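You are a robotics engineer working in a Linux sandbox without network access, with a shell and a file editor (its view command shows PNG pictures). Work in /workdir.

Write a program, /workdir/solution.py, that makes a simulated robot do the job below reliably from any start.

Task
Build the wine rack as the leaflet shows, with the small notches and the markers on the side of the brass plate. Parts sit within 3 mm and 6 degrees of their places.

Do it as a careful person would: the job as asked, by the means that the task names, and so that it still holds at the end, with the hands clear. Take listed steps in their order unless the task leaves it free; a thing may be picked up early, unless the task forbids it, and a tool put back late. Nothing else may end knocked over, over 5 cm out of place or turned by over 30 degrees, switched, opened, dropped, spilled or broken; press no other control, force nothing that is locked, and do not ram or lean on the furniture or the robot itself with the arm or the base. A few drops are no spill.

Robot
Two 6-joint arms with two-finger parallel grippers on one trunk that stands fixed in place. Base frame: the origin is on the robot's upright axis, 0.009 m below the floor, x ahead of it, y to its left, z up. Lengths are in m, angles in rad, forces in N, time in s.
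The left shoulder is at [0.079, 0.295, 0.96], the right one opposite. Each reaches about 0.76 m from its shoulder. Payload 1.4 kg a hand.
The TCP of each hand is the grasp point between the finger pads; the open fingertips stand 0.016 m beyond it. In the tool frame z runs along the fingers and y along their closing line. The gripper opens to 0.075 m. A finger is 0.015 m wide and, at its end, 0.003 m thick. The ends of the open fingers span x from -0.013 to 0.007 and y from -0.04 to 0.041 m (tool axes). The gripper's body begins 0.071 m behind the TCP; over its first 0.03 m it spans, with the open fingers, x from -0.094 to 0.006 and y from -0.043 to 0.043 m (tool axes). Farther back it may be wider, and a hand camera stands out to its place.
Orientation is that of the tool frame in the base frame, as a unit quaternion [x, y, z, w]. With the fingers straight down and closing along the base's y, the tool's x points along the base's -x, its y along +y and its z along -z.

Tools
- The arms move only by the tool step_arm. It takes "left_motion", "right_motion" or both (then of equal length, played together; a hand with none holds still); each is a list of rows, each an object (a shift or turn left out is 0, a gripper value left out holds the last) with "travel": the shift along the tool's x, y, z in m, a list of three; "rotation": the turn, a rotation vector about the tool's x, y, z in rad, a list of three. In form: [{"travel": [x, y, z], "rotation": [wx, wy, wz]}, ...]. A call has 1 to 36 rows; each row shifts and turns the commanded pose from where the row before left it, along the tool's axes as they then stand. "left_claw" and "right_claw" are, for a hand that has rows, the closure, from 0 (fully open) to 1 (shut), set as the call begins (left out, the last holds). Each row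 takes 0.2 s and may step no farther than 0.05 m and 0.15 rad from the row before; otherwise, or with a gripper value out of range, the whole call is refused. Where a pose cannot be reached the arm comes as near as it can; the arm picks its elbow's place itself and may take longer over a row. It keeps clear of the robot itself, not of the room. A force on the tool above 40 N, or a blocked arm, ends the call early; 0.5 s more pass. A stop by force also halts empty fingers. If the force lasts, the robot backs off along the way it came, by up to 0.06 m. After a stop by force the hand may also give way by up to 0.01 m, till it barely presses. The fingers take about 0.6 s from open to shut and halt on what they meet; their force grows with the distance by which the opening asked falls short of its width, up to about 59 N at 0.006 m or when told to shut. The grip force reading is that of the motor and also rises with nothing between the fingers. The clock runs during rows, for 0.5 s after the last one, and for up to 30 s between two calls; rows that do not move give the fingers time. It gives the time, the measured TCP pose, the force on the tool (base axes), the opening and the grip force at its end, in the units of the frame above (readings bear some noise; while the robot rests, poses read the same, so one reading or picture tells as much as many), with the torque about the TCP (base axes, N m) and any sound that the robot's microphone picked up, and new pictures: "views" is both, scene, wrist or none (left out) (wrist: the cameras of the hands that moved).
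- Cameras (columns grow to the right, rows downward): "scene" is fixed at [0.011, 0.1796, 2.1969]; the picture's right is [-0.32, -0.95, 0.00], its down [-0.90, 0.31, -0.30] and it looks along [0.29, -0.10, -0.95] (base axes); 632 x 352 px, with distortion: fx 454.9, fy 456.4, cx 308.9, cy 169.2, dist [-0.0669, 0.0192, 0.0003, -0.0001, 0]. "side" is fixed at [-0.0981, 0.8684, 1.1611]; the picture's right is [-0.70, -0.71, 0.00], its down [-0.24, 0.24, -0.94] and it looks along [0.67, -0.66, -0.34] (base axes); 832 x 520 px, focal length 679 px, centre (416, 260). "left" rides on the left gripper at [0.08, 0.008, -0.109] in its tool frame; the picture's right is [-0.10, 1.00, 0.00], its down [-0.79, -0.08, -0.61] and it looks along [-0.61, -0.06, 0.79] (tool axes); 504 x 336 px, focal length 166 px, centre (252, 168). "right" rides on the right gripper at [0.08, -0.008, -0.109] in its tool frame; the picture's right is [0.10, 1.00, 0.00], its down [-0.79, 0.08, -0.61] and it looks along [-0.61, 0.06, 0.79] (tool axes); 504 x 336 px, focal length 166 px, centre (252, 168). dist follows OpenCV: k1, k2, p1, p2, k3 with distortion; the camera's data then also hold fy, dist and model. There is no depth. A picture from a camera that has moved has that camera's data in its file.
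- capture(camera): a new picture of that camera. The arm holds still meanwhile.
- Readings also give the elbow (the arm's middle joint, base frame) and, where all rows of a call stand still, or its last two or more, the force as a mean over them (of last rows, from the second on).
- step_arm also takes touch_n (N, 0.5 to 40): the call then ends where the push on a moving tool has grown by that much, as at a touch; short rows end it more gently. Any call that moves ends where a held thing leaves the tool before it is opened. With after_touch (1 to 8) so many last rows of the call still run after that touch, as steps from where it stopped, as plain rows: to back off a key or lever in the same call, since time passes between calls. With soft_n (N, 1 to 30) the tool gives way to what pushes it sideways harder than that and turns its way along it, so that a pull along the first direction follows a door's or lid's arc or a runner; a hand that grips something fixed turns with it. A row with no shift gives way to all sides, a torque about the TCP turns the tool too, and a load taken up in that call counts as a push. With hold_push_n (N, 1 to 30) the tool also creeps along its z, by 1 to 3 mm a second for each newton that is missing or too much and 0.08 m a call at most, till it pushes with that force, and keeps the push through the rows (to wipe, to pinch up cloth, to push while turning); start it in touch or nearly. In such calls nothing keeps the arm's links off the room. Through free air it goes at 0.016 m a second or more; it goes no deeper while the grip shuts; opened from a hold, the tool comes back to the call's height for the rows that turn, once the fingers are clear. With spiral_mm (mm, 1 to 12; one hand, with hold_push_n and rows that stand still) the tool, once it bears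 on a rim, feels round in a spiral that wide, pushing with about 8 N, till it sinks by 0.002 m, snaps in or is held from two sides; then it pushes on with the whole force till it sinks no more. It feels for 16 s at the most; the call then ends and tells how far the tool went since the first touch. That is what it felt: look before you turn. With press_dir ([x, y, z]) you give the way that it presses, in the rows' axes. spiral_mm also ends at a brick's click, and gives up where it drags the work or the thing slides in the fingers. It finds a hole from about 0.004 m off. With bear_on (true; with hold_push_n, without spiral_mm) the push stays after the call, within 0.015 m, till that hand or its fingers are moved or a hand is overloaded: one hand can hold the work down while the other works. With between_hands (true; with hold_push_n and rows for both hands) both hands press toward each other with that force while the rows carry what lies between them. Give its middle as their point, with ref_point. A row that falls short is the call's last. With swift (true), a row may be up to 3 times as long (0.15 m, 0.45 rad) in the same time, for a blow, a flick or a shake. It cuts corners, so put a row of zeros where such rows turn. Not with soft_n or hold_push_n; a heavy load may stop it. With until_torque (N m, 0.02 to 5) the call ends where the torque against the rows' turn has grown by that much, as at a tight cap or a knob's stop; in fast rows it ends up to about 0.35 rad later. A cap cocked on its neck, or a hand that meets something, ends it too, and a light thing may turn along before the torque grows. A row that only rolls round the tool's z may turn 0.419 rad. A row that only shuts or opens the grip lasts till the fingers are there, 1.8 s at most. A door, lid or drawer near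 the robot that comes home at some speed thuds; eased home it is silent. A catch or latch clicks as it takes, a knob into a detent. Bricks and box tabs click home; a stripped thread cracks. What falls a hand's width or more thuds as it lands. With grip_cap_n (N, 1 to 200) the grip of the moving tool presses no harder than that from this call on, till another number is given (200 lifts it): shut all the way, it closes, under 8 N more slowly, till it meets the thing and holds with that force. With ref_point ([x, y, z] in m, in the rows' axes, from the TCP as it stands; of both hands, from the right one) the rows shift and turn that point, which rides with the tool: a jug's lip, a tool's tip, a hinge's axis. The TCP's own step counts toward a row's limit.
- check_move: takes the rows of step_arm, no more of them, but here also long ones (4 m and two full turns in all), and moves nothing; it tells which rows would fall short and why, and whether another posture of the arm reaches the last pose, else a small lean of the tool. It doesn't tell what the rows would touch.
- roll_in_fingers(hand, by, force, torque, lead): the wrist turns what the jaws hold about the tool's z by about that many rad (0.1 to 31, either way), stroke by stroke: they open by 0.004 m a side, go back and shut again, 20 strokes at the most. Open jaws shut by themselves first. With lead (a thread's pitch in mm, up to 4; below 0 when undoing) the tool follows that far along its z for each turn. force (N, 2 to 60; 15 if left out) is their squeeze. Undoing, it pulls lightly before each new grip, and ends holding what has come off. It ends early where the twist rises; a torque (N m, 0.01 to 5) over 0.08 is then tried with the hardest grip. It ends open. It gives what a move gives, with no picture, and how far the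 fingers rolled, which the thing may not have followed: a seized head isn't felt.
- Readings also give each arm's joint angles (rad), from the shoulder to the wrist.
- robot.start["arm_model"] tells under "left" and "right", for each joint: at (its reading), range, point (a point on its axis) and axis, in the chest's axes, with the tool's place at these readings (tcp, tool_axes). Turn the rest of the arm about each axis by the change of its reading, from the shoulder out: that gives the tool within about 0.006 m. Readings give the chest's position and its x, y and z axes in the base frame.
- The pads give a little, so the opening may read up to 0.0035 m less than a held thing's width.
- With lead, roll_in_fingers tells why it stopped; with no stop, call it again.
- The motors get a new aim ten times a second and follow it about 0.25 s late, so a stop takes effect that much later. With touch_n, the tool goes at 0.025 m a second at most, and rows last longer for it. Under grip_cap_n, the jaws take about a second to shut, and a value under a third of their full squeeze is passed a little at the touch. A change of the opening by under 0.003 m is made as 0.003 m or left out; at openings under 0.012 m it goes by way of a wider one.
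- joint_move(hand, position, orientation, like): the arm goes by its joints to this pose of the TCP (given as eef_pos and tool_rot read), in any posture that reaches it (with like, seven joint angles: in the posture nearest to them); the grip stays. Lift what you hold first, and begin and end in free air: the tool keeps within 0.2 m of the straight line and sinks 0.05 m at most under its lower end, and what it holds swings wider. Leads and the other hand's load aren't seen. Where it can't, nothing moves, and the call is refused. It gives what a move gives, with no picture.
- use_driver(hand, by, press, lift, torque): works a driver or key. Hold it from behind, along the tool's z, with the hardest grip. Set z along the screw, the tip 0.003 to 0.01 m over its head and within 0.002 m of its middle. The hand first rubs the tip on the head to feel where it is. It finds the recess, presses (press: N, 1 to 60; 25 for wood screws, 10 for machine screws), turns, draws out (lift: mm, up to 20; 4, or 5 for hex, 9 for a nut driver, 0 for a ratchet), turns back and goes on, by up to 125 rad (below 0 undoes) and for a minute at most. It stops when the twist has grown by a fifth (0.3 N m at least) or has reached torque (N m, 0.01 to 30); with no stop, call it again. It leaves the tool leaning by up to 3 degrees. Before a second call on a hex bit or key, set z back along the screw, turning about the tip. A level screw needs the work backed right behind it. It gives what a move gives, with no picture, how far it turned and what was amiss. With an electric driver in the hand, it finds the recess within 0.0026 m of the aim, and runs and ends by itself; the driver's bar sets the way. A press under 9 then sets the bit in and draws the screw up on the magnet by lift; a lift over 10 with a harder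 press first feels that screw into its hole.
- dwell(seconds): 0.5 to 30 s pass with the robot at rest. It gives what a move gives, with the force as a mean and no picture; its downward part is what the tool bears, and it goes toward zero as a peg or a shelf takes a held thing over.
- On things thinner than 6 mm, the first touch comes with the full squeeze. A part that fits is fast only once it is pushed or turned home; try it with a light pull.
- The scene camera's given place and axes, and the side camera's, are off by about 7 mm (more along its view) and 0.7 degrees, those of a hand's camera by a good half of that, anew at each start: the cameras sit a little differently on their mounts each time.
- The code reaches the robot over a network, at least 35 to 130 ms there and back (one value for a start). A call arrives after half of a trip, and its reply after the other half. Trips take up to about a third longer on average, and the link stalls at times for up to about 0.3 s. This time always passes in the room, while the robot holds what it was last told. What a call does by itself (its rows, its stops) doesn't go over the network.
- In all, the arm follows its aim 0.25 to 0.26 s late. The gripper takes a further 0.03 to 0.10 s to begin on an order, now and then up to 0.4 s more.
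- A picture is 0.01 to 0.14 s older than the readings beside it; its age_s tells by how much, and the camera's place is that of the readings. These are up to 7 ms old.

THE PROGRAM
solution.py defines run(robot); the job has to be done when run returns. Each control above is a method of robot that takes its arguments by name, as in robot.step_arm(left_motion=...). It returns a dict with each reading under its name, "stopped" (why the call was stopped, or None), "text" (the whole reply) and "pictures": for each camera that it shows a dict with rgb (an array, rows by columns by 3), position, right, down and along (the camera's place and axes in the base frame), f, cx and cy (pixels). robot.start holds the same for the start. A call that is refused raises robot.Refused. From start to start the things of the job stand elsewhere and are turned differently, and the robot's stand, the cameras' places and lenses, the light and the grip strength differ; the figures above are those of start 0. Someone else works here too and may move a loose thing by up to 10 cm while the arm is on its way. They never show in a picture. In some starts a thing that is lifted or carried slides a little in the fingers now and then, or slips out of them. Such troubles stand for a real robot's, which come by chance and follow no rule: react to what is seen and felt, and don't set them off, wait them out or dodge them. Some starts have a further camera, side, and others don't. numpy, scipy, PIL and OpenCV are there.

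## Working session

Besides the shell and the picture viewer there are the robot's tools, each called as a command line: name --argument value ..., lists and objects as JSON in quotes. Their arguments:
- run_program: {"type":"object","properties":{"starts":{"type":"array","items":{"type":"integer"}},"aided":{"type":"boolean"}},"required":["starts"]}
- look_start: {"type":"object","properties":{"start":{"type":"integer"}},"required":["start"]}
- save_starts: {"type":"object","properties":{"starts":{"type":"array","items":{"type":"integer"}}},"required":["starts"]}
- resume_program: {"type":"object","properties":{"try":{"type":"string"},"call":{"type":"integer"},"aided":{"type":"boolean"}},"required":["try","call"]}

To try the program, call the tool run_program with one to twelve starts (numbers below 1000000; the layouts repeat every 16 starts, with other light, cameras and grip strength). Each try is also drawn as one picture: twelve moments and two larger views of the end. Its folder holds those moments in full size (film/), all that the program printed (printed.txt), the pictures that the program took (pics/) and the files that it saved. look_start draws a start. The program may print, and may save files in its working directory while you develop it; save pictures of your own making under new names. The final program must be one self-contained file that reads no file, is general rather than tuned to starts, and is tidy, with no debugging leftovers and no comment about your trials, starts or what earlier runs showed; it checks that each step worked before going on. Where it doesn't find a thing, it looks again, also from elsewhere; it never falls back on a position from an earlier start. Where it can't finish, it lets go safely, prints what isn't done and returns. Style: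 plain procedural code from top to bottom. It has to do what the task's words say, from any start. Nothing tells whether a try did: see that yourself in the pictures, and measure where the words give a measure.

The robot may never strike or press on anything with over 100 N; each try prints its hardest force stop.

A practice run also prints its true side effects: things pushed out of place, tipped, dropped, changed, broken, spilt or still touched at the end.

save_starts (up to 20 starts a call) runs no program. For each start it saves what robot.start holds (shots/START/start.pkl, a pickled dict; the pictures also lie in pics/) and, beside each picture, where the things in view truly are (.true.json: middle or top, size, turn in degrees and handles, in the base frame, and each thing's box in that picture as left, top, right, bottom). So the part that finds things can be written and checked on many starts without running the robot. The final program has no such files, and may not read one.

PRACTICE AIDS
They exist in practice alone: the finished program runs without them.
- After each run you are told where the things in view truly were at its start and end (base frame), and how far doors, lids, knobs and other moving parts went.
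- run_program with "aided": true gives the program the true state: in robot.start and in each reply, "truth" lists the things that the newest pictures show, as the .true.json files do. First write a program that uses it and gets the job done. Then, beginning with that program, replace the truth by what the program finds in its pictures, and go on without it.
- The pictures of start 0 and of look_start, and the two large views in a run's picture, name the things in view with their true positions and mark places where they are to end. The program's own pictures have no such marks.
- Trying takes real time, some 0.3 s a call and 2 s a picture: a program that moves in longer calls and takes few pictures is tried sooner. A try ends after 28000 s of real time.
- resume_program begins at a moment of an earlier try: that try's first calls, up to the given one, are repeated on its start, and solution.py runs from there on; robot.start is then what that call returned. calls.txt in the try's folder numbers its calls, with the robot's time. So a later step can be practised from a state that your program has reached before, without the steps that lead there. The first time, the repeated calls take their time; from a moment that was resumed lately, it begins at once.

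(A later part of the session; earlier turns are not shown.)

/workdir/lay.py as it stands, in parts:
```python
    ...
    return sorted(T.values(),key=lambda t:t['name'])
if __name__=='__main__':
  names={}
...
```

View /workdir/v/lefts.png

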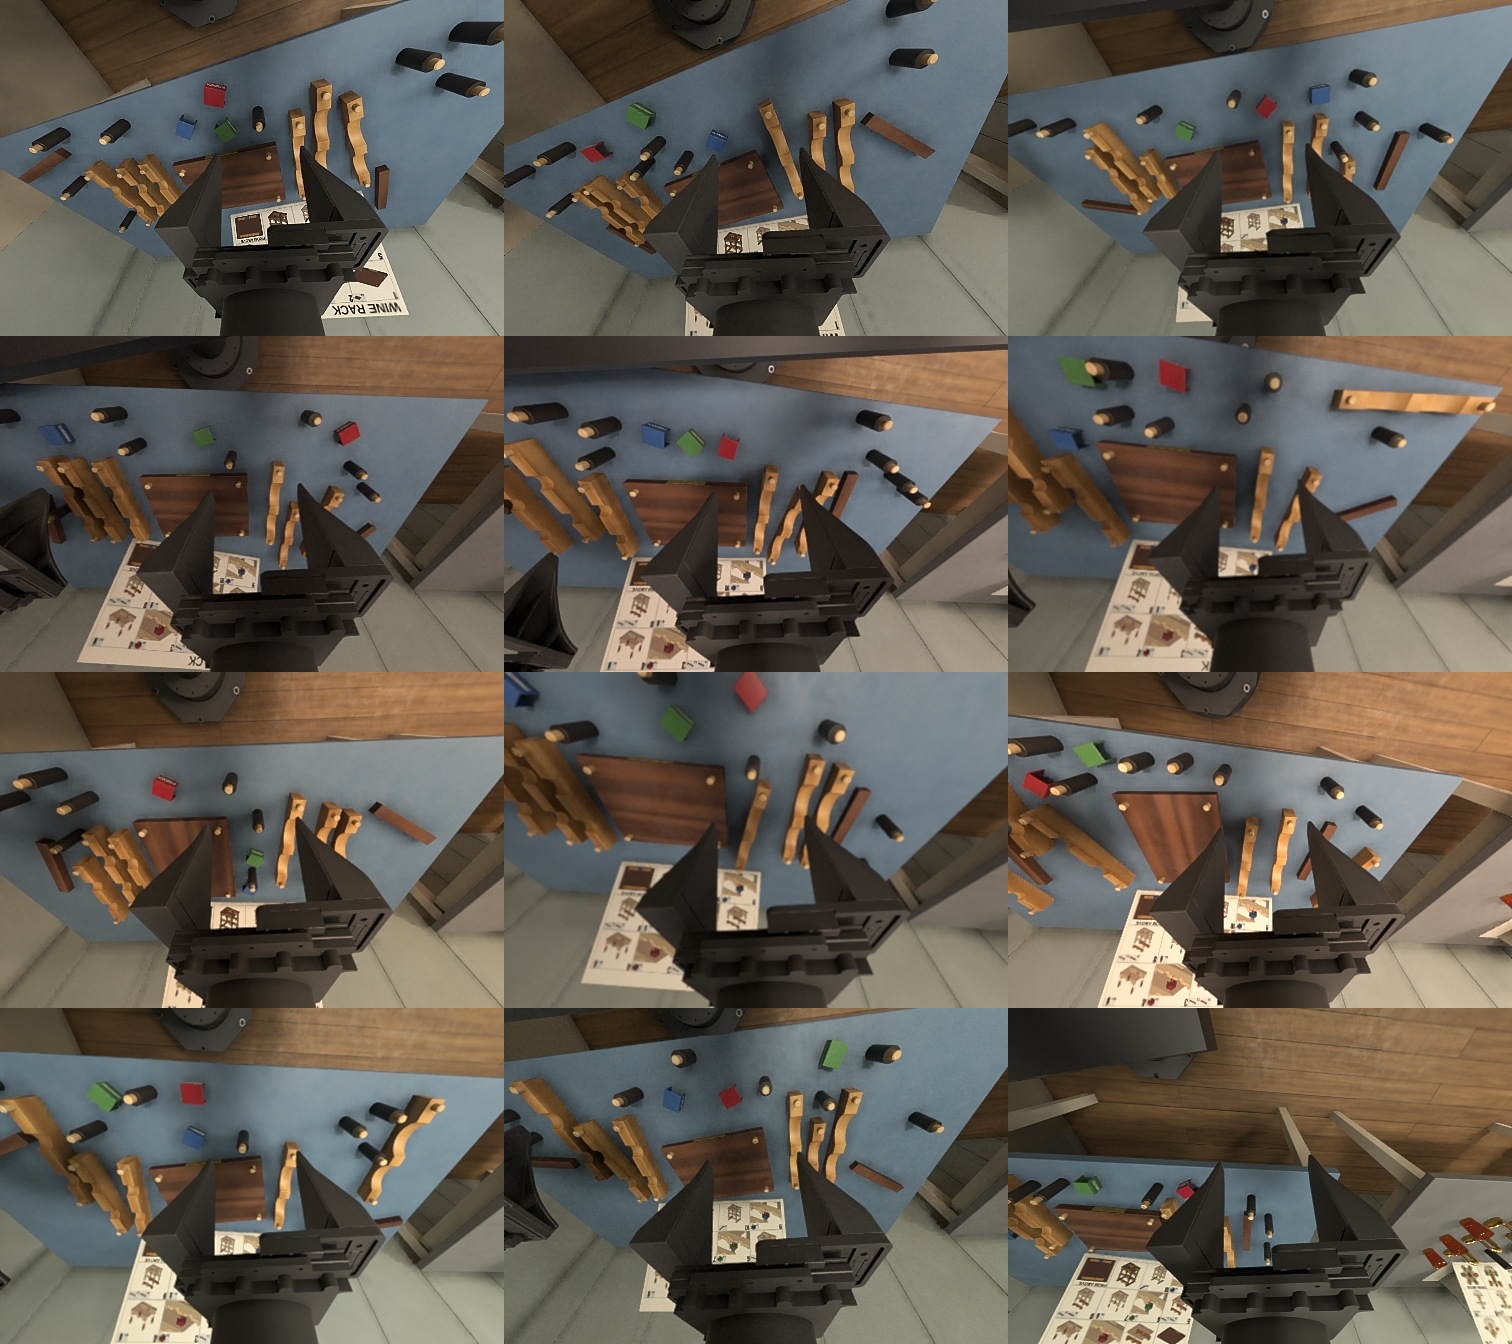

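View /workdir/v/sides.png

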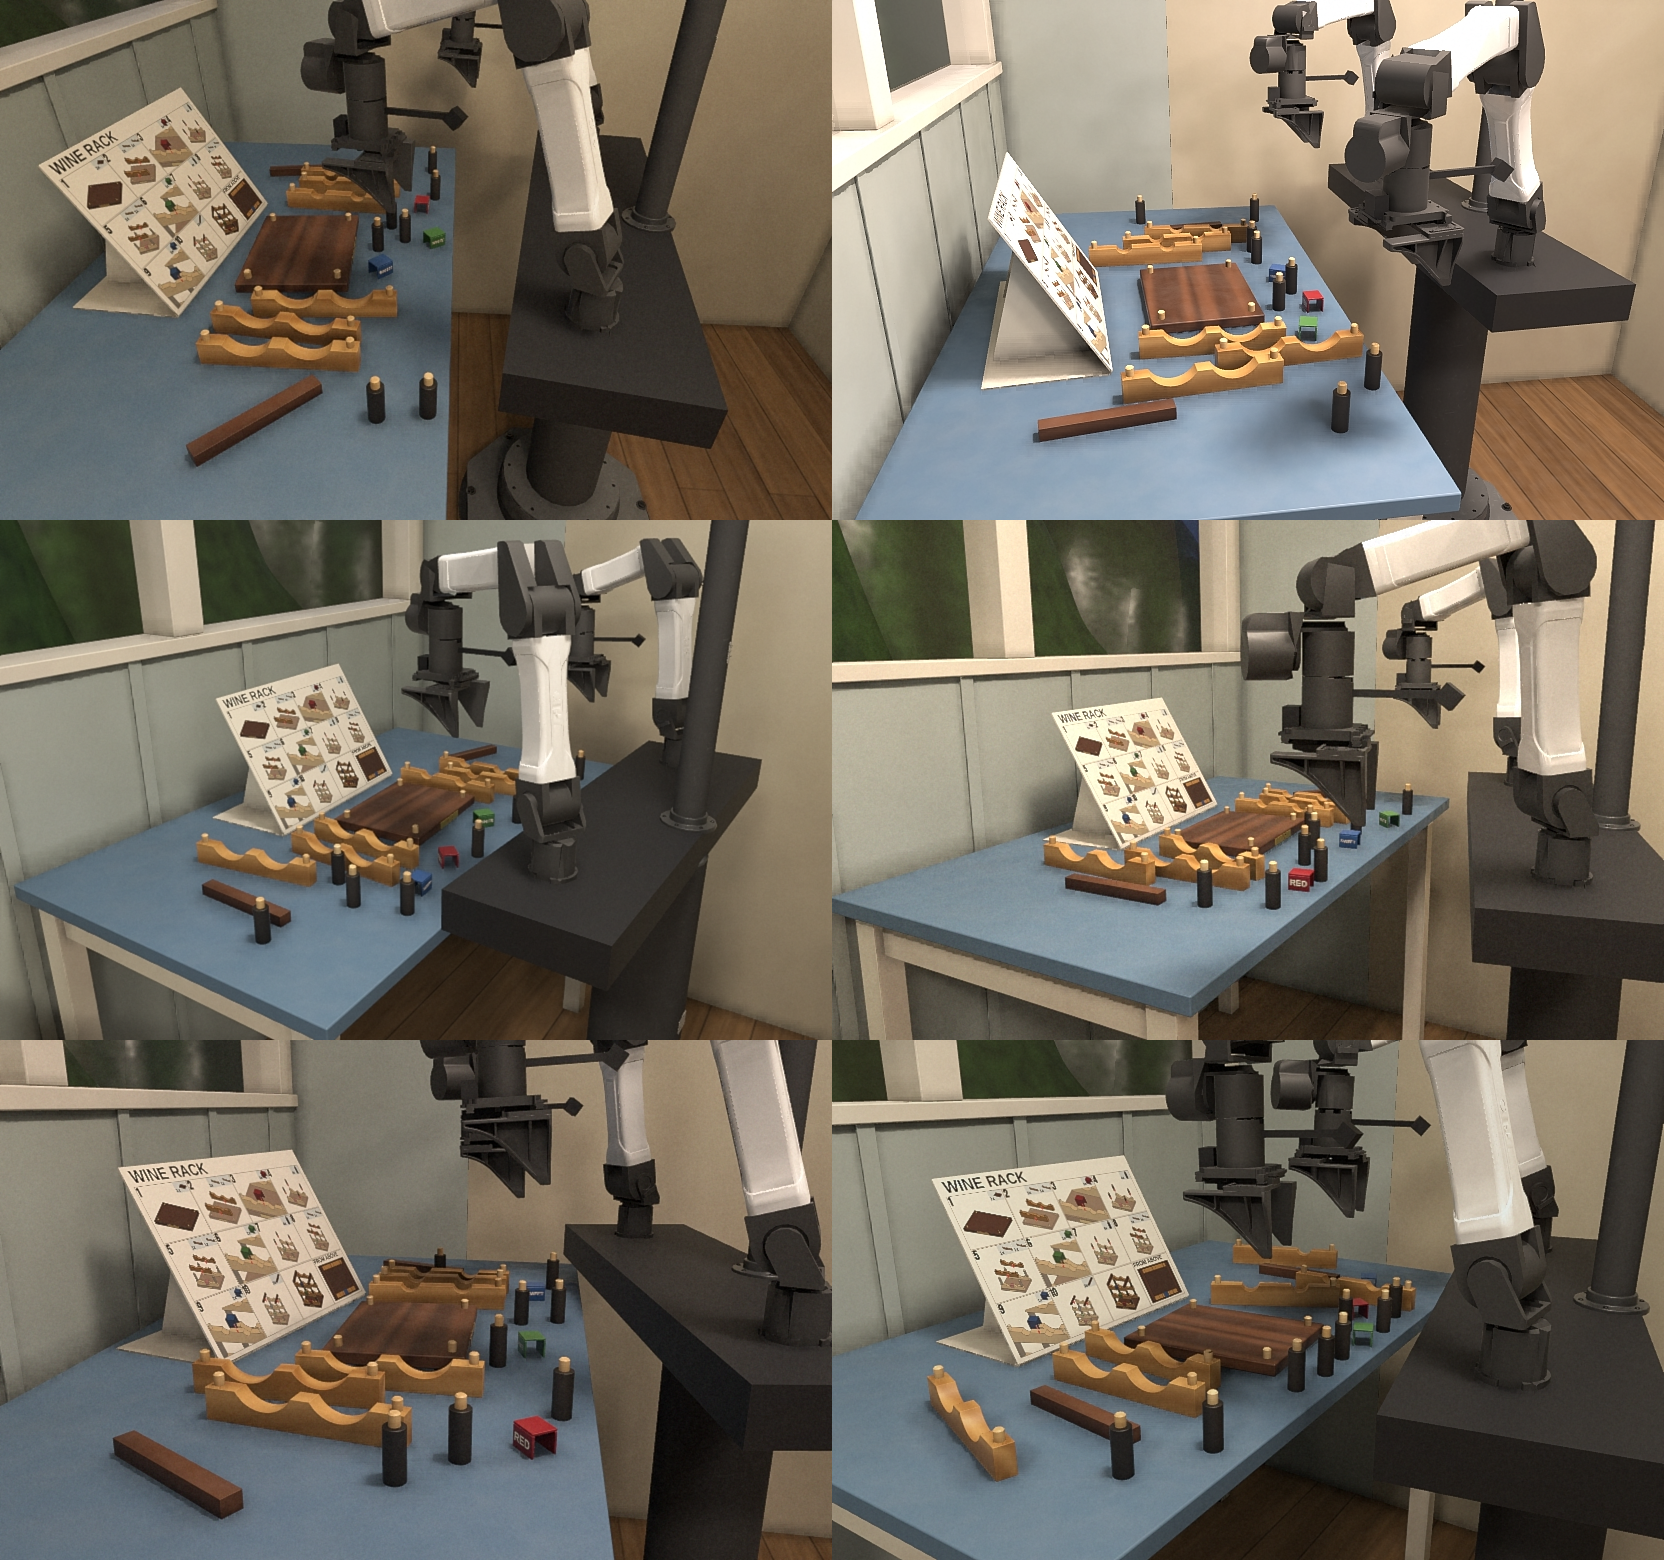

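```bash
cd /workdir; cat > k0.py <<'E'
import pickle,numpy as np
from scipy.spatial.transform import Rotation as Rot
np.set_printoptions(precision=4,suppress=True,linewidth=150)
for s in [0,1,5]:
  d=pickle.load(open(f'shots/{s}/start.pkl','rb'))
  for h in ['left','right']:
    m=d['arm_model'][h]
    q0=np.array(m['at']); q=np.array([0,0,0,np.pi/2,np.pi/2,np.pi/2,0])
    P=np.array(m['point']+[m['tcp']]);A=np.array(m['axis']);X=np.array(m['tool_axes'])
    for j in range(7):
        if j==2: continue
        R=Rot.from_rotvec(A[j]/np.linalg.norm(A[j])*(q[j]-q0[j])).as_matrix()
        P[j+1:]=(P[j+1:]-P[j])@R.T+P[j];A[j+1:]=A[j+1:]@R.T;X=X@R.T
    print(s,h,P[[0,1,3,4,5,6,7]].round(4).tolist(),A[[0,1,5,6]].round(3).tolist(),X.round(3).tolist())
for s in range(16):
  d=pickle.load(open(f'shots/{s}/start.pkl','rb'))
  for h in ['left','right']:
    p=d['pictures'][h];R=Rot.from_quat(d[h+'_tool_rot']).as_matrix()
    print(s,h,R.T@(p['position']-d[h+'_eef_pos']),R.T@p['along'],R.T@p['right'],p['f'],p['rgb'].shape,p.get('dist'))
E
python3 k0.py
```

```text
0 left [[0.06, 0.3, -0.0409], [0.08, 0.3, -0.0], [0.08, 0.3, 0.264], [0.325, 0.3, 0.3241], [0.3645, 0.3, 0.25], [0.325, 0.3, 0.2148], [0.281, 0.3, 0.0837]] [[0.0, 0.0, -1.0], [0.0, 1.0, 0.0], [1.0, -0.0, 0.0], [-0.0, -0.0, 1.0]] [[-1.0, 0.0, -0.0], [0.0, 1.0, 0.0], [0.0, 0.0, -1.0]]
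0 right [[0.06, -0.3, -0.0409], [0.0799, -0.3, 0.0], [0.0799, -0.3, 0.264], [0.3249, -0.3, 0.324], [0.3645, -0.3, 0.25], [0.325, -0.3, 0.2147], [0.281, -0.3, 0.0838]] [[0.0, 0.0, 1.0], [0.0, 1.0, 0.0], [-1.0, 0.0, -0.0], [0.0, -0.0, -1.0]] [[-1.0, -0.0, -0.0], [-0.0, 1.0, -0.0], [0.0, -0.0, -1.0]]
1 left [[0.06, 0.3, -0.0409], [0.08, 0.3, 0.0], [0.08, 0.2999, 0.264], [0.325, 0.2999, 0.324], [0.3645, 0.3, 0.25], [0.325, 0.3, 0.2147], [0.281, 0.3, 0.0837]] [[0.0, 0.0, -1.0], [0.0, 1.0, 0.0], [1.0, -0.0, -0.0], [0.0, -0.0, 1.0]] [[-1.0, 0.0, 0.0], [0.0, 1.0, 0.0], [-0.0, 0.0, -1.0]]
1 right [[0.06, -0.3, -0.0409], [0.08, -0.3, 0.0], [0.08, -0.3, 0.264], [0.325, -0.3, 0.324], [0.3645, -0.3001, 0.2499], [0.325, -0.3001, 0.2147], [0.281, -0.3001, 0.0837]] [[0.0, 0.0, 1.0], [0.0, 1.0, 0.0], [-1.0, 0.0, 0.0], [-0.0, -0.0, -1.0]] [[-1.0, 0.0, 0.0], [0.0, 1.0, -0.0], [-0.0, -0.0, -1.0]]
5 left [[0.06, 0.3, -0.0409], [0.08, 0.3, 0.0], [0.08, 0.2999, 0.264], [0.325, 0.2999, 0.324], [0.3645, 0.2999, 0.2501], [0.325, 0.3, 0.2148], [0.281, 0.3, 0.0837]] [[0.0, 0.0, -1.0], [0.0, 1.0, 0.0], [1.0, -0.0, 0.0], [0.0, -0.0, 1.0]] [[-1.0, -0.0, 0.0], [-0.0, 1.0, -0.0], [-0.0, 0.0, -1.0]]
5 right [[0.06, -0.3, -0.0409], [0.08, -0.3, 0.0], [0.08, -0.3, 0.264], [0.325, -0.2999, 0.324], [0.3645, -0.3, 0.25], [0.325, -0.3, 0.2146], [0.281, -0.3, 0.0837]] [[0.0, 0.0, 1.0], [-0.0, 1.0, 0.0], [-1.0, -0.0, 0.0], [-0.0, 0.0, -1.0]] [[-1.0, -0.0, 0.0], [-0.0, 1.0, 0.0], [-0.0, 0.0, -1.0]]
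0 left [ 0.0806  0.0066 -0.11  ] [-0.6084 -0.0587  0.7915] [-0.0966  0.9953 -0.0005] 165.7 (336, 504, 3) None
0 right [ 0.079  -0.0063 -0.1095] [-0.6078  0.0596  0.7918] [ 0.0967  0.9953 -0.0007] 165.7 (336, 504, 3) None
1 left [ 0.0807  0.0068 -0.11  ] [-0.6095 -0.0597  0.7905] [-0.0965  0.9953  0.0006] 165.7 (336, 504, 3) None
1 right [ 0.0795 -0.0065 -0.1093] [-0.6097  0.0589  0.7904] [0.0971 0.9953 0.0007] 165.7 (336, 504, 3) None
2 left [ 0.0808  0.0066 -0.1097] [-0.61   -0.0589  0.7903] [-0.0968  0.9953 -0.0005] 165.7 (336, 504, 3) None
2 right [ 0.0791 -0.0064 -0.1097] [-0.6093  0.058   0.7908] [0.0965 0.9953 0.0014] 165.7 (336, 504, 3) None
3 left [ 0.0805  0.0068 -0.1097] [-0.61   -0.0612  0.7899] [-0.1001  0.995  -0.0002] 165.7 (336, 504, 3) None
3 right [ 0.0793 -0.0062 -0.1091] [-0.6096  0.0576  0.7907] [0.0949 0.9956 0.0005] 165.7 (336, 504, 3) None
4 left [ 0.0805  0.0068 -0.11  ] [-0.6092 -0.0588  0.7908] [-0.0958  0.9954  0.0002] 165.7 (336, 504, 3) None
4 right [ 0.0792 -0.0063 -0.1094] [-0.609   0.0611  0.7909] [ 0.0975  0.9952 -0.0018] 165.7 (336, 504, 3) None
5 left [ 0.0805  0.0067 -0.1102] [-0.6096 -0.0601  0.7904] [-0.0982  0.9951 -0.0001] 165.7 (336, 504, 3) None
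5 right [ 0.0795 -0.0066 -0.1094] [-0.6095  0.0599  0.7905] [ 0.0956  0.9954 -0.0018] 165.7 (336, 504, 3) None
6 left [ 0.0804  0.0068 -0.1098] [-0.6079 -0.0586  0.7918] [-0.0962  0.9953 -0.0002] 165.7 (336, 504, 3) None
6 right [ 0.0818 -0.0065 -0.1074] [-0.6096  0.06    0.7904] [0.0989 0.9951 0.0008] 165.7 (336, 504, 3) None
7 left [ 0.0803  0.0066 -0.11  ] [-0.6095 -0.0589  0.7906] [-0.0959  0.9954  0.    ] 165.7 (336, 504, 3) None
7 right [ 0.0794 -0.0064 -0.1093] [-0.6095  0.0592  0.7906] [0.0967 0.9953 0.0001] 165.7 (336, 504, 3) None
8 left [ 0.0806  0.0069 -0.1101] [-0.6093 -0.0591  0.7907] [-0.0975  0.9953 -0.0008] 165.7 (336, 504, 3) None
8 right [ 0.0794 -0.0066 -0.1092] [-0.61    0.0606  0.79  ] [ 0.0968  0.9953 -0.0016] 165.7 (336, 504, 3) None
9 left [ 0.0806  0.007  -0.1095] [-0.6087 -0.0588  0.7912] [-0.0959  0.9953  0.0004] 165.7 (336, 504, 3) None
9 right [ 0.0794 -0.0066 -0.1095] [-0.6087  0.0591  0.7912] [0.0978 0.9951 0.001 ] 165.7 (336, 504, 3) None
10 left [ 0.0804  0.0065 -0.1099] [-0.6097 -0.0578  0.7904] [-0.0968  0.9953 -0.002 ] 165.7 (336, 504, 3) None
10 right [ 0.079  -0.0067 -0.1093] [-0.6093  0.0608  0.7906] [ 0.098   0.9952 -0.001 ] 165.7 (336, 504, 3) None
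11 left [ 0.0806  0.0067 -0.1099] [-0.611  -0.0592  0.7894] [-0.097   0.9952 -0.0005] 165.7 (336, 504, 3) None
11 right [ 0.0792 -0.0062 -0.1095] [-0.6098  0.0582  0.7905] [0.0961 0.9954 0.001 ] 165.7 (336, 504, 3) None
12 left [ 0.0807  0.0064 -0.1099] [-0.6092 -0.0597  0.7908] [-0.0963  0.9954  0.001 ] 165.7 (336, 504, 3) None
12 right [ 0.0793 -0.0064 -0.1092] [-0.6084  0.0583  0.7915] [0.0964 0.9954 0.0008] 165.7 (336, 504, 3) None
13 left [ 0.0805  0.0066 -0.1098] [-0.6088 -0.0581  0.7912] [-0.0978  0.9952 -0.002 ] 165.7 (336, 504, 3) None
13 right [ 0.0794 -0.0063 -0.1095] [-0.6081  0.0609  0.7915] [ 0.0962  0.9953 -0.0025] 165.7 (336, 504, 3) None
14 left [ 0.0806  0.0072 -0.1097] [-0.6103 -0.0607  0.7899] [-0.098   0.9952  0.0007] 165.7 (336, 504, 3) None
14 right [ 0.0791 -0.0064 -0.1095] [-0.6101  0.0603  0.79  ] [ 0.0975  0.9953 -0.0006] 165.7 (336, 504, 3) None
15 left [ 0.0805  0.0065 -0.1097] [-0.6101 -0.0598  0.7902] [-0.0978  0.9952 -0.0002] 165.7 (336, 504, 3) None
15 right [ 0.0792 -0.0064 -0.1094] [-0.6089  0.0588  0.7911] [0.0974 0.9953 0.001 ] 165.7 (336, 504, 3) None
```

```bash
cd /workdir; mkdir -p dev; cat > dev/basic.py <<'E'
import numpy as np, pickle, time
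from scipy.spatial.transform import Rotation as Rot
np.set_printoptions(precision=4,suppress=True,linewidth=170)
DOWN=np.diag([-1.,1,-1])
def rv(v): return Rot.from_rotvec(v).as_matrix()
def lg(R): return Rot.from_matrix(R).as_rotvec()
def tool(yaw,tilt=0,side=0):
    return rv([0,0,np.radians(yaw)])@rv([np.radians(side),0,0])@rv([0,-np.radians(tilt),0])@DOWN
S={}
LOG=[]
def init(robot):
    S['robot']=robot;S['r']=robot.start
    LOG.append(('start',robot.start))
    for h in ['left','right']: S[h]=pose(h)
def pose(h):
    r=S['r'];return np.array(r[h+'_eef_pos']),Rot.from_quat(r[h+'_tool_rot']).as_matrix()
def go(h,p,R,step=0.04,rstep=0.13,claw=None,tag='',still=0,**kw):
    p0,R0=S[h];p=np.array(p,float);w=lg(R0.T@R)
    n=int(max(1,np.ceil(np.linalg.norm(p-p0)/step),np.ceil(np.linalg.norm(w)/rstep)))
    rows=[{'travel':((R0@rv(w*i/n)).T@(p-p0)/n).tolist(),'rotation':(w/n).tolist()} for i in range(n)]+[{'travel':[0,0,0]}]*still
    kw[h+'_motion']=rows
    if claw is not None: kw[h+'_claw']=claw
    r=S['r']=S['robot'].step_arm(**kw)
    S[h]=(p,R)
    pm,Rm=pose(h)
    LOG.append((tag,r,h,p,R))
    print(tag,h,'cmd',p,'err',(pm-p)*1000,np.degrees(lg(Rm@R.T)).round(2),'F',r[h+'_contact_force'],r[h+'_wrist_torque'],r[h+'_width'],r['stopped'],r['time_s'])
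    return r
def save():
    pickle.dump(LOG,open('log.pkl','wb'))
E
cat dev/basic.py > solution.py; cat >> solution.py <<'E'
def run(robot):
    init(robot)
    h='left'
    r=go(h,[0.36,0.3,0.95],tool(0,0)); print(r['text'])
    for i in range(2): go(h,[0.36,0.3,0.95],tool(0,0))
    for p,y,t in [([.45,.3,.95],0,20),([.52,.2,.95],-20,35),([.58,.15,.95],-20,50),([.62,.14,.87],-20,50),([.55,.2,.84],-20,45),([.5,.2,.84],0,20),([.45,.2,.85],0,0),([.45,.2,.85],-60,0),([.45,.2,.86],-90,20),([.42,.2,.86],60,0),([.42,.3,.86],90,30),([.42,.45,.86],90,30),([.42,.45,.86],30,30),([.33,.5,.86],30,0),([.30,.3,.86],0,0),([.33,.12,.84],-30,0),([.38,.1,.83],-30,20),([.45,0,.86],-40,30),([.55,-0.05,.86],-40,55),([.55,-0.05,.86],-70,55),([.6,0.15,.97],0,80),([.65,0.15,.97],0,110),([.36,.3,.95],0,0)]:
        go(h,p,tool(y,t),views='wrist',tag=f'{y},{t}')
    # small steps
    p=np.array([.5,.2,.87]);R=tool(-10,30)
    go(h,p,R)
    for ax in range(3):
        for d in [1,1,1,1,1,1,-1,-1,-1,-1,-1,-1,-1,-1,1,1]:
            p=p+np.eye(3)[ax]*d*0.002
            go(h,p,R,tag='small')
    print(robot.capture(camera='side')['text'])
    save()
E
```

```text
(no output)
```

run_program --starts '[0]' --aided true

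```text
start 0: the program ran to its end; ended at 82 s after 76 calls; force stops 0; side effects: none; picture: runs/003_start0/film.png
truly, at the start (base frame, m): wine rack base middle [0.563, 0.139, 0.767], turned -81.0 degrees; bottle rail middle [0.493, 0.308, 0.776], turned 9.0 degrees; neck rail middle [0.577, -0.042, 0.776], turned 6.0 degrees; red wine marker middle [0.33, 0.141, 0.763], turned -107.0 degrees; rack post middle [0.374, 0.216, 0.785], turned -124.0 degrees; rack post middle [0.275, 0.529, 0.785], turned 115.0 degrees; rack post middle [0.344, 0.552, 0.785], turned -137.0 degrees; rack post middle [0.301, 0.462, 0.785], turned 34.0 degrees; bottle rail middle [0.443, 0.347, 0.776], turned 10.0 degrees; neck rail middle [0.584, -0.105, 0.776], turned 4.0 degrees; green wine marker middle [0.401, 0.146, 0.763], turned -153.0 degrees; rack post middle [0.375, -0.069, 0.785], turned -14.0 degrees; rack post middle [0.522, -0.278, 0.785], turned -45.0 degrees; rack post middle [0.382, -0.213, 0.785], turned 139.0 degrees; rack post middle [0.692, -0.237, 0.785], turned -66.0 degrees; bottle rail middle [0.462, 0.429, 0.776], turned 24.0 degrees
truly, at the end (base frame, m): wine rack base middle [0.563, 0.139, 0.767], turned -81.0 degrees; bottle rail middle [0.493, 0.308, 0.776], turned 9.0 degrees; neck rail middle [0.577, -0.042, 0.776], turned 6.0 degrees; red wine marker middle [0.33, 0.141, 0.763], turned -107.0 degrees; rack post middle [0.374, 0.216, 0.785], turned -124.0 degrees; rack post middle [0.275, 0.529, 0.785], turned 115.0 degrees; rack post middle [0.344, 0.552, 0.785], turned -137.0 degrees; rack post middle [0.301, 0.462, 0.785], turned 34.0 degrees; bottle rail middle [0.443, 0.347, 0.776], turned 10.0 degrees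; neck rail middle [0.584, -0.105, 0.776], turned 4.0 degrees; green wine marker middle [0.401, 0.146, 0.763], turned -153.0 degrees; rack post middle [0.375, -0.069, 0.785], turned -14.0 degrees; rack post middle [0.522, -0.278, 0.785], turned -45.0 degrees; rack post middle [0.382, -0.213, 0.785], turned 139.0 degrees; rack post middle [0.692, -0.237, 0.785], turned -66.0 degrees; bottle rail middle [0.462, 0.429, 0.776], turned 24.0 degrees
0.15  1.41 -0.53] F [-1.8, 0.7, -1.2] [-0.01, 0.03, -0.05] 0.0749 None 68.3
small left cmd [0.5   0.198 0.87 ] err [-6.   1.3 -7.5] [-0.06  1.4  -0.39] F [-0.7, 0.1, -0.3] [-0.03, 0.04, -0.03] 0.0749 None 69.0
small left cmd [0.5  0.2  0.87] err [-5.5  0.5 -7.6] [-0.09  1.41 -0.28] F [0.4, 0.7, -1.6] [-0.01, 0.08, -0.04] 0.0749 None 69.8
small left cmd [0.5   0.2   0.872] err [-5.5  0.5 -9.6] [-0.09  1.41 -0.28] F [-0.3, -0.1, -1.3] [-0.04, -0.02, -0.04] 0.0749 None 70.5
small left cmd [0.5   0.2   0.874] err [ -5.5   0.5 -11.6] [-0.09  1.41 -0.28] F [-0.4, 1.2, -2.3] [-0.07, -0.02, -0.03] 0.0749 None 71.3
small left cmd [0.5   0.2   0.876] err [ -4.6   0.2 -12.5] [-0.1   1.29 -0.27] F [-1.4, 0.3, -3.3] [-0.06, -0.07, -0.01] 0.0749 None 72.0
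small left cmd [0.5   0.2   0.878] err [ -4.6   0.1 -13.5] [-0.09  1.41 -0.28] F [-0.5, -0.1, -3.4] [-0.03, -0.07, -0.01] 0.0749 None 72.8
small left cmd [0.5  0.2  0.88] err [ -5.    0.2 -15.1] [-0.07  1.65 -0.27] F [-0.3, 0.3, -3.5] [-0.06, -0.05, -0.04] 0.0749 None 73.5
small left cmd [0.5   0.2   0.882] err [ -5.8   0.5 -16. ] [ 0.05  1.76 -0.24] F [-0.7, -0.2, -3.3] [-0.04, -0.03, 0.01] 0.0749 None 74.3
small left cmd [0.5  0.2  0.88] err [ -5.9   0.4 -13.9] [ 0.05  1.76 -0.24] F [-0.5, 0.7, -2.8] [-0.04, -0.06, 0.0] 0.0749 None 75.0
small left cmd [0.5   0.2   0.878] err [ -5.9  -0.2 -12. ] [ 0.08  1.75 -0.36] F [0.1, 1.0, -2.1] [-0.06, 0.0, -0.04] 0.0749 None 75.8
small left cmd [0.5   0.2   0.876] err [ -5.8   0.  -10. ] [ 0.08  1.75 -0.36] F [-0.4, -0.1, -1.8] [-0.05, 0.02, -0.05] 0.0749 None 76.5
small left cmd [0.5   0.2   0.874] err [-5.8  0.2 -8. ] [ 0.08  1.75 -0.36] F [1.1, -1.1, -0.8] [-0.06, 0.07, -0.04] 0.0749 None 77.3
small left cmd [0.5   0.2   0.872] err [-5.1 -0.3 -5.8] [-0.06  1.51 -0.39] F [0.2, 0.5, -0.2] [0.0, 0.05, 0.01] 0.0749 None 78.0
small left cmd [0.5  0.2  0.87] err [-3.1 -0.6 -3. ] [-0.14  0.93 -0.28] F [1.3, -1.0, -0.6] [-0.01, 0.06, -0.03] 0.0749 None 78.8
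small left cmd [0.5   0.2   0.868] err [-1.6 -0.6 -0.7] [-0.28  0.58 -0.31] F [2.3, -0.9, 0.2] [-0.02, 0.05, -0.04] 0.0749 None 79.5
small left cmd [0.5   0.2   0.866] err [-0.6 -1.2  1.5] [-0.3   0.36 -0.3 ] F [2.5, -0.9, 0.3] [0.02, 0.08, -0.04] 0.0749 None 80.3
small left cmd [0.5   0.2   0.868] err [-0.3 -0.8 -0.4] [-0.3   0.36 -0.3 ] F [4.2, -1.4, 0.6] [-0.08, 0.01, -0.04] 0.0749 None 81.1
small left cmd [0.5  0.2  0.87] err [-0.2 -0.7 -2.4] [-0.3   0.36 -0.3 ] F [1.6, -1.0, -0.5] [-0.02, 0.03, -0.01] 0.0749 None 81.8
taken
```

```bash
cd /workdir; ls runs/003_start0 runs/003_start0/pics | head -30; head -80 runs/003_start0/printed.txt | cut -c1-170
```

```text
runs/003_start0:
calls.txt
film
film.png
log.pkl
pics
printed.txt
solution.py

runs/003_start0/pics:
000_left.json
000_left.png
000_right.json
000_right.png
000_scene.json
000_scene.png
000_side.json
000_side.png
004_left.json
004_left.png
005_left.json
005_left.png
007_left.json
007_left.png
008_left.json
008_left.png
009_left.json
009_left.png
010_left.json
010_left.png
 left cmd [0.36 0.3  0.95] err [-6.6 -0.5  2.1] [0.69 0.34 1.38] F [-3.4, -0.2, -0.3] [-0.01, 0.05, 0.07] 0.0749 None 1.2
time_s: 1.2
left_eef_pos: [0.3534, 0.2995, 0.9521]
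left_tool_rot: [-0.012, 1.0, 0.006, -0.003]
left_contact_force: [-3.4, -0.2, -0.3]
left_wrist_torque: [-0.01, 0.05, 0.07]
left_width: 0.0749
left_finger_force: 0.0
left_joint angles: [0.003, 0.26, 0.0, 1.642, 1.244, 1.583, 0.028]
left_elbow: [0.148, 0.2997, 1.2149]
right_eef_pos: [0.2803, -0.4355, 0.9656]
right_tool_rot: [0.006, 1.0, -0.003, -0.005]
right_contact_force: [-0.2, 0.6, 0.2]
right_wrist_torque: [-0.03, 0.03, -0.02]
right_width: 0.0749
right_finger_force: 0.1
right_joint angles: [-0.469, 0.105, 0.0, 1.775, 1.271, 1.58, -0.457]
right_elbow: [0.1019, -0.3211, 1.223]
left joints allow a turn about the tool's z of: [2.094, -2.094]
chest position: [0.0001, -0.0001, 0.9602]
chest axes: [[1.0, 0.0, 0.0], [0.0, 1.0, 0.0], [0.0, 0.0, 1.0]]
 left cmd [0.36 0.3  0.95] err [-5.9  0.7  1.8] [0.69 0.23 0.46] F [-4.0, 0.4, -1.3] [0.06, 0.01, 0.07] 0.0749 None 1.9
 left cmd [0.36 0.3  0.95] err [-5.9  0.7  1.8] [0.69 0.23 0.46] F [-4.5, -0.5, -0.7] [0.06, 0.02, 0.06] 0.0749 None 2.7
0,20 left cmd [0.45 0.3  0.95] err [-10.4   0.8   0.3] [0.52 2.05 0.33] F [-5.2, -0.4, -1.8] [0.05, 0.06, 0.04] 0.0749 None 3.8
-20,35 left cmd [0.52 0.2  0.95] err [-9.7  8.  -1.9] [0.39 1.63 1.69] F [-6.4, 1.4, -1.7] [0.05, 0.07, 0.08] 0.0749 None 5.2
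-20,50 left cmd [0.58 0.15 0.95] err [-7.3  4.5  2.2] [ 0.53  1.26 -0.84] F [-1.9, 0.9, 0.9] [0.06, 0.06, -0.04] 0.0749 None 6.3
-20,50 left cmd [0.62 0.14 0.87] err [-14.1   4.6  -7. ] [ 0.66  2.54 -0.63] F [-6.9, 1.5, 0.1] [0.02, 0.09, -0.01] 0.0749 None 7.5
-20,45 left cmd [0.55 0.2  0.84] err [ -5.6   0.1 -12.5] [0.54 2.23 1.  ] F [4.7, -2.1, -0.1] [0.02, 0.05, 0.09] 0.0749 None 8.7
0,20 left cmd [0.5  0.2  0.84] err [ 7.  -0.9  5.9] [-0.82 -2.26 -1.31] F [-7.1, 2.1, -0.7] [-0.07, -0.06, -0.08] 0.0749 None 10.2
0,0 left cmd [0.45 0.2  0.85] err [7.2 2.9 1.6] [ 0.46 -2.29 -0.34] F [-7.2, 2.0, -0.8] [0.05, -0.07, -0.03] 0.0749 None 11.4
-60,0 left cmd [0.45 0.2  0.85] err [ 0.1  3.  -4.3] [0.97 0.76 1.33] F [4.7, -1.2, -0.6] [0.06, 0.01, 0.06] 0.0749 None 13.9
-90,20 left cmd [0.45 0.2  0.86] err [-0.7  4.2 -6.5] [2.02 1.55 1.78] F [6.7, -1.6, -0.4] [0.08, 0.04, 0.05] 0.0749 None 15.5
60,0 left cmd [0.42 0.2  0.86] err [ 1.5 -3.7 -4.9] [-0.47  0.13 -2.36] F [5.9, -2.1, -1.0] [-0.04, -0.07, -0.03] 0.0749 None 20.2
90,30 left cmd [0.42 0.3  0.86] err [ 2.7 -7.5 -4. ] [-1.83  0.64 -1.76] F [4.8, -0.8, -0.6] [-0.09, -0.02, -0.01] 0.0749 None 22.0
90,30 left cmd [0.42 0.45 0.86] err [-9.5 -3.6 -3.9] [-0.34  1.25  1.59] F [-2.8, 0.1, -1.5] [-0.05, 0.02, 0.05] 0.0749 None 23.4
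30,30 left cmd [0.42 0.45 0.86] err [-1.8 -0.2 -5.3] [-0.2   1.26  2.25] F [5.4, 0.8, -0.4] [0.0, 0.08, 0.09] 0.0749 None 25.7
30,0 left cmd [0.33 0.5  0.86] err [4.8 0.4 1.8] [ 1.58 -1.47  0.74] F [-4.3, -3.4, -1.1] [0.03, -0.01, 0.02] 0.0749 None 27.3
0,0 left cmd [0.3  0.3  0.86] err [-0.6  4.  -0.5] [ 0.    1.03 -0.69] F [4.4, 0.2, 0.7] [0.07, 0.02, -0.05] 0.0749 None 29.0
-30,0 left cmd [0.33 0.12 0.84] err [ 2.6 -1.1  3.1] [-0.82 -0.85 -0.16] F [-4.0, 3.0, 0.1] [0.01, -0.07, -0.03] 0.0749 None 30.6
-30,20 left cmd [0.38 0.1  0.83] err [-8.   2.6 -4.1] [ 0.8   3.01 -0.01] F [3.2, -3.7, -0.6] [0.01, 0.11, 0.04] 0.0749 None 31.7
-40,30 left cmd [0.45 0.   0.86] err [ 4.4  2.8 10.8] [-0.64 -1.26  1.37] F [-4.7, 4.9, 0.0] [-0.05, -0.01, 0.08] 0.0749 None 33.1
-40,55 left cmd [ 0.55 -0.05  0.86] err [-11.1   5.6  -6.4] [1.64 2.37 0.58] F [-5.7, 2.9, 0.5] [0.04, 0.06, 0.09] 0.0749 None 34.5
-70,55 left cmd [ 0.55 -0.05  0.86] err [1.3 0.3 8.8] [-0.4  -0.9   1.37] F [-8.9, 4.4, 0.5] [0.0, -0.07, 0.1] 0.0749 None 36.2
0,80 left cmd [0.6  0.15 0.97] err [  0.9  -8.  -13.8] [ 1.18  1.93 -2.3 ] F [7.2, -2.5, -1.4] [0.08, 0.09, -0.07] 0.0749 None 38.8
0,110 left cmd [0.65 0.15 0.97] err [ -1.3  -0.3 -10. ] [-0.12  3.49  0.23] F [-4.6, 1.5, 2.9] [0.04, 0.24, 0.05] 0.0749 None 40.3
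0,0 left cmd [0.36 0.3  0.95] err [ 5.4 -1.2  0.1] [ 0.57 -1.38  0.57] F [-6.1, -0.7, -2.6] [0.01, -0.07, 0.02] 0.0749 None 43.9
 left cmd [0.5  0.2  0.87] err [3.6 0.1 6.1] [-0.42 -0.1  -0.44] F [2.1, 0.1, 1.5] [-0.03, 0.09, -0.06] 0.0749 None 45.6
small left cmd [0.502 0.2   0.87 ] err [ 2.9 -0.5  6.1] [-0.56 -0.45 -0.47] F [0.4, 0.7, 1.4] [-0.05, 0.07, -0.07] 0.0749 None 46.4
small left cmd [0.504 0.2   0.87 ] err [ 1.  -0.4  6.1] [-0.56 -0.45 -0.47] F [-3.1, 0.7, 1.6] [-0.06, 0.07, -0.04] 0.0749 None 47.1
small left cmd [0.506 0.2   0.87 ] err [-1.  -0.4  4.6] [-0.55 -0.34 -0.47] F [-4.0, 2.0, -0.5] [-0.07, -0.01, -0.06] 0.0749 None 47.9
small left cmd [0.508 0.2   0.87 ] err [-2.8  0.1  2.6] [-0.45 -0.1  -0.33] F [-6.2, 0.9, -0.1] [-0.02, 0.0, -0.07] 0.0749 None 48.7
small left cmd [0.51 0.2  0.87] err [-2.9 -0.5  2.6] [-0.46 -0.24 -0.34] F [-6.9, 1.7, -1.3] [-0.01, -0.04, -0.04] 0.0749 None 49.5
small left cmd [0.512 0.2   0.87 ] err [-1.5 -0.9  4. ] [-0.6  -0.59 -0.37] F [-6.4, 2.9, -0.4] [-0.06, -0.05, -0.03] 0.0749 None 50.3
small left cmd [0.51 0.2  0.87] err [ 0.3 -1.1  4. ] [-0.6  -0.59 -0.37] F [-2.2, 1.4, 0.4] [-0.04, -0.05, -0.07] 0.0749 None 51.0
small left cmd [0.508 0.2   0.87 ] err [ 2.2 -1.   4. ] [-0.6  -0.59 -0.37] F [0.7, 0.1, 0.2] [-0.06, -0.02, -0.02] 0.0749 None 51.8
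small left cmd [0.506 0.2   0.87 ] err [ 4.1 -1.5  3.9] [-0.68 -0.58 -0.51] F [3.1, -0.1, 1.2] [-0.04, 0.01, -0.07] 0.0749 None 52.5
small left cmd [0.504 0.2   0.87 ] err [ 4.  -1.2  1.4] [-0.43 -0.24 -0.45] F [4.4, -1.3, 0.9] [-0.05, -0.04, -0.05] 0.0749 None 53.3
small left cmd [0.502 0.2   0.87 ] err [ 2.8 -0.5 -1.1] [-0.39  0.23 -0.45] F [4.2, -0.1, 0.4] [-0.07, -0.02, -0.03] 0.0749 None 54.0
small left cmd [0.5  0.2  0.87] err [ 0.6  0.4 -5.3] [-0.22  0.94 -0.42] F [5.9, -0.9, -0.2] [-0.01, 0.07, -0.1] 0.0749 None 54.8
small left cmd [0.498 0.2   0.87 ] err [-1.   1.5 -8.3] [-0.06  1.51 -0.39] F [6.1, -1.5, -0.8] [-0.01, 0.07, -0.04] 0.0749 None 55.5
small left cmd [0.496 0.2   0.87 ] err [-1.4  1.9 -8. ] [-0.06  1.51 -0.39] F [7.1, -1.1, 0.0] [-0.02, 0.07, -0.04] 0.0749 None 56.3
small left cmd [0.498 0.2   0.87 ] err [-3.2  1.9 -7.8] [-0.06  1.4  -0.39] F [3.2, -0.2, -0.4] [-0.01, 0.11, -0.04] 0.0749 None 57.0
small left cmd [0.5  0.2  0.87] err [-5.1  1.9 -7.8] [-0.06  1.4  -0.39] F [-0.9, -0.1, -0.7] [0.01, 0.04, -0.04] 0.0749 None 57.8
small left cmd [0.5   0.202 0.87 ] err [-5.1  1.2 -7.7] [-0.09  1.41 -0.28] F [0.5, -0.7, -1.1] [-0.02, 0.08, -0.03] 0.0749 None 58.5
small left cmd [0.5   0.204 0.87 ] err [-4.9 -0.1 -7.8] [-0.12  1.41 -0.17] F [0.3, 0.6, -1.3] [0.01, 0.07, 0.01] 0.0749 None 59.3
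small left cmd [0.5   0.206 0.87 ] err [-4.8 -1.9 -7.8] [-0.12  1.41 -0.17] F [1.9, 0.1, -0.5] [-0.01, 0.11, 0.02] 0.0749 None 60.0
small left cmd [0.5   0.208 0.87 ] err [-4.2 -2.3 -7.7] [-0.12  1.41 -0.17] F [3.5, -1.3, -1.1] [-0.02, 0.05, 0.05] 0.0749 None 60.8
small left cmd [0.5  0.21 0.87] err [-3.9 -2.3 -7.8] [-0.04  1.4  -0.03] F [3.4, -1.2, -1.7] [-0.02, 0.05, 0.03] 0.0749 None 61.5
small left cmd [0.5   0.212 0.87 ] err [-3.6 -2.  -7.8] [0.18 1.38 0.03] F [4.8, -1.9, -0.8] [0.01, 0.01, 0.04] 0.0749 None 62.3
small left cmd [0.5  0.21 0.87] err [-3.6 -0.1 -7.7] [ 0.21  1.38 -0.08] F [4.6, -0.8, -1.6] [-0.01, 0.04, 0.04] 0.0749 None 63.0
small left cmd [0.5   0.208 0.87 ] err [-3.8  1.2 -7.7] [ 0.13  1.39 -0.22] F [2.7, -0.4, -0.1] [-0.01, 0.02, -0.02] 0.0749 None 63.8
small left cmd [0.5   0.206 0.87 ] err [-3.9  2.7 -7.7] [ 0.13  1.39 -0.22] F [1.4, -0.2, -0.7] [-0.01, 0.05, 0.02] 0.0749 None 64.5
small left cmd [0.5   0.204 0.87 ] err [-4.   4.  -7.9] [ 0.13  1.39 -0.22] F [2.5, -0.1, -1.8] [-0.02, 0.06, -0.06] 0.0749 None 65.3
small left cmd [0.5   0.202 0.87 ] err [-4.2  4.6 -7.7] [ 0.16  1.38 -0.33] F [-0.3, 0.7, -1.0] [-0.02, 0.0, -0.06] 0.0749 None 66.0
small left cmd [0.5  0.2  0.87] err [-4.6  4.  -7.6] [ 0.07  1.39 -0.47] F [0.2, 1.2, -2.1] [0.0, 0.04, -0.1] 0.0749 None 66.8
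small left cmd [0.5   0.198 0.87 ] err [-5.4  3.2 -7.6] [-0.01  1.4  -0.61] F [-0.7, 0.2, -0.8] [0.01, 0.07, -0.06] 0.0749 None 67.5
small left cmd [0.5   0.196 0.87 ] err [-5.8  2.5 -7.6] [-0.15  1.41 -0.53] F [-1.8, 0.7, -1.2] [-0.01, 0.03, -0.05] 0.0749 None 68.3
small left cmd [0.5   0.198 0.87 ] err [-6.   1.3 -7.5] [-0.06  1.4  -0.39] F [-0.7, 0.1, -0.3] [-0.03, 0.04, -0.03] 0.0749 None 69.0
small left cmd [0.5  0.2  0.87] err [-5.5  0.5 -7.6] [-0.09  1.41 -0.28] F [0.4, 0.7, -1.6] [-0.01, 0.08, -0.04] 0.0749 None 69.8
small left cmd [0.5   0.2   0.872] err [-5.5  0.5 -9.6] [-0.09  1.41 -0.28] F [-0.3, -0.1, -1.3] [-0.04, -0.02, -0.04] 0.0749 None 70.5
```

```bash
cd /workdir; cat > mont.py <<'E'
import sys,cv2,numpy as np,glob
def mont(files,out,cols=3,scale=1):
    ims=[]
    for f in files:
        im=cv2.imread(f) if isinstance(f,str) else f
        if scale!=1: im=cv2.resize(im,None,fx=scale,fy=scale,interpolation=cv2.INTER_CUBIC if scale>1 else cv2.INTER_AREA)
        if isinstance(f,str): cv2.putText(im,f.split('/')[-1][:-4],(3,14),0,0.5,(0,255,255),1)
        ims.append(im)
    h,w=ims[0].shape[:2]
    ims=[cv2.resize(i,(w,h)) for i in ims]
    while len(ims)%cols: ims.append(np.zeros_like(ims[0]))
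    cv2.imwrite(out,np.vstack([np.hstack(ims[i:i+cols]) for i in range(0,len(ims),cols)]))
if __name__=='__main__': mont(sys.argv[4:],sys.argv[1],int(sys.argv[2]),float(sys.argv[3]))
E
F=(runs/003_start0/pics/*left.png); echo ${#F[@]}; python3 mont.py v/a.png 4 0.85 ${F[@]}
```

```text
24
```

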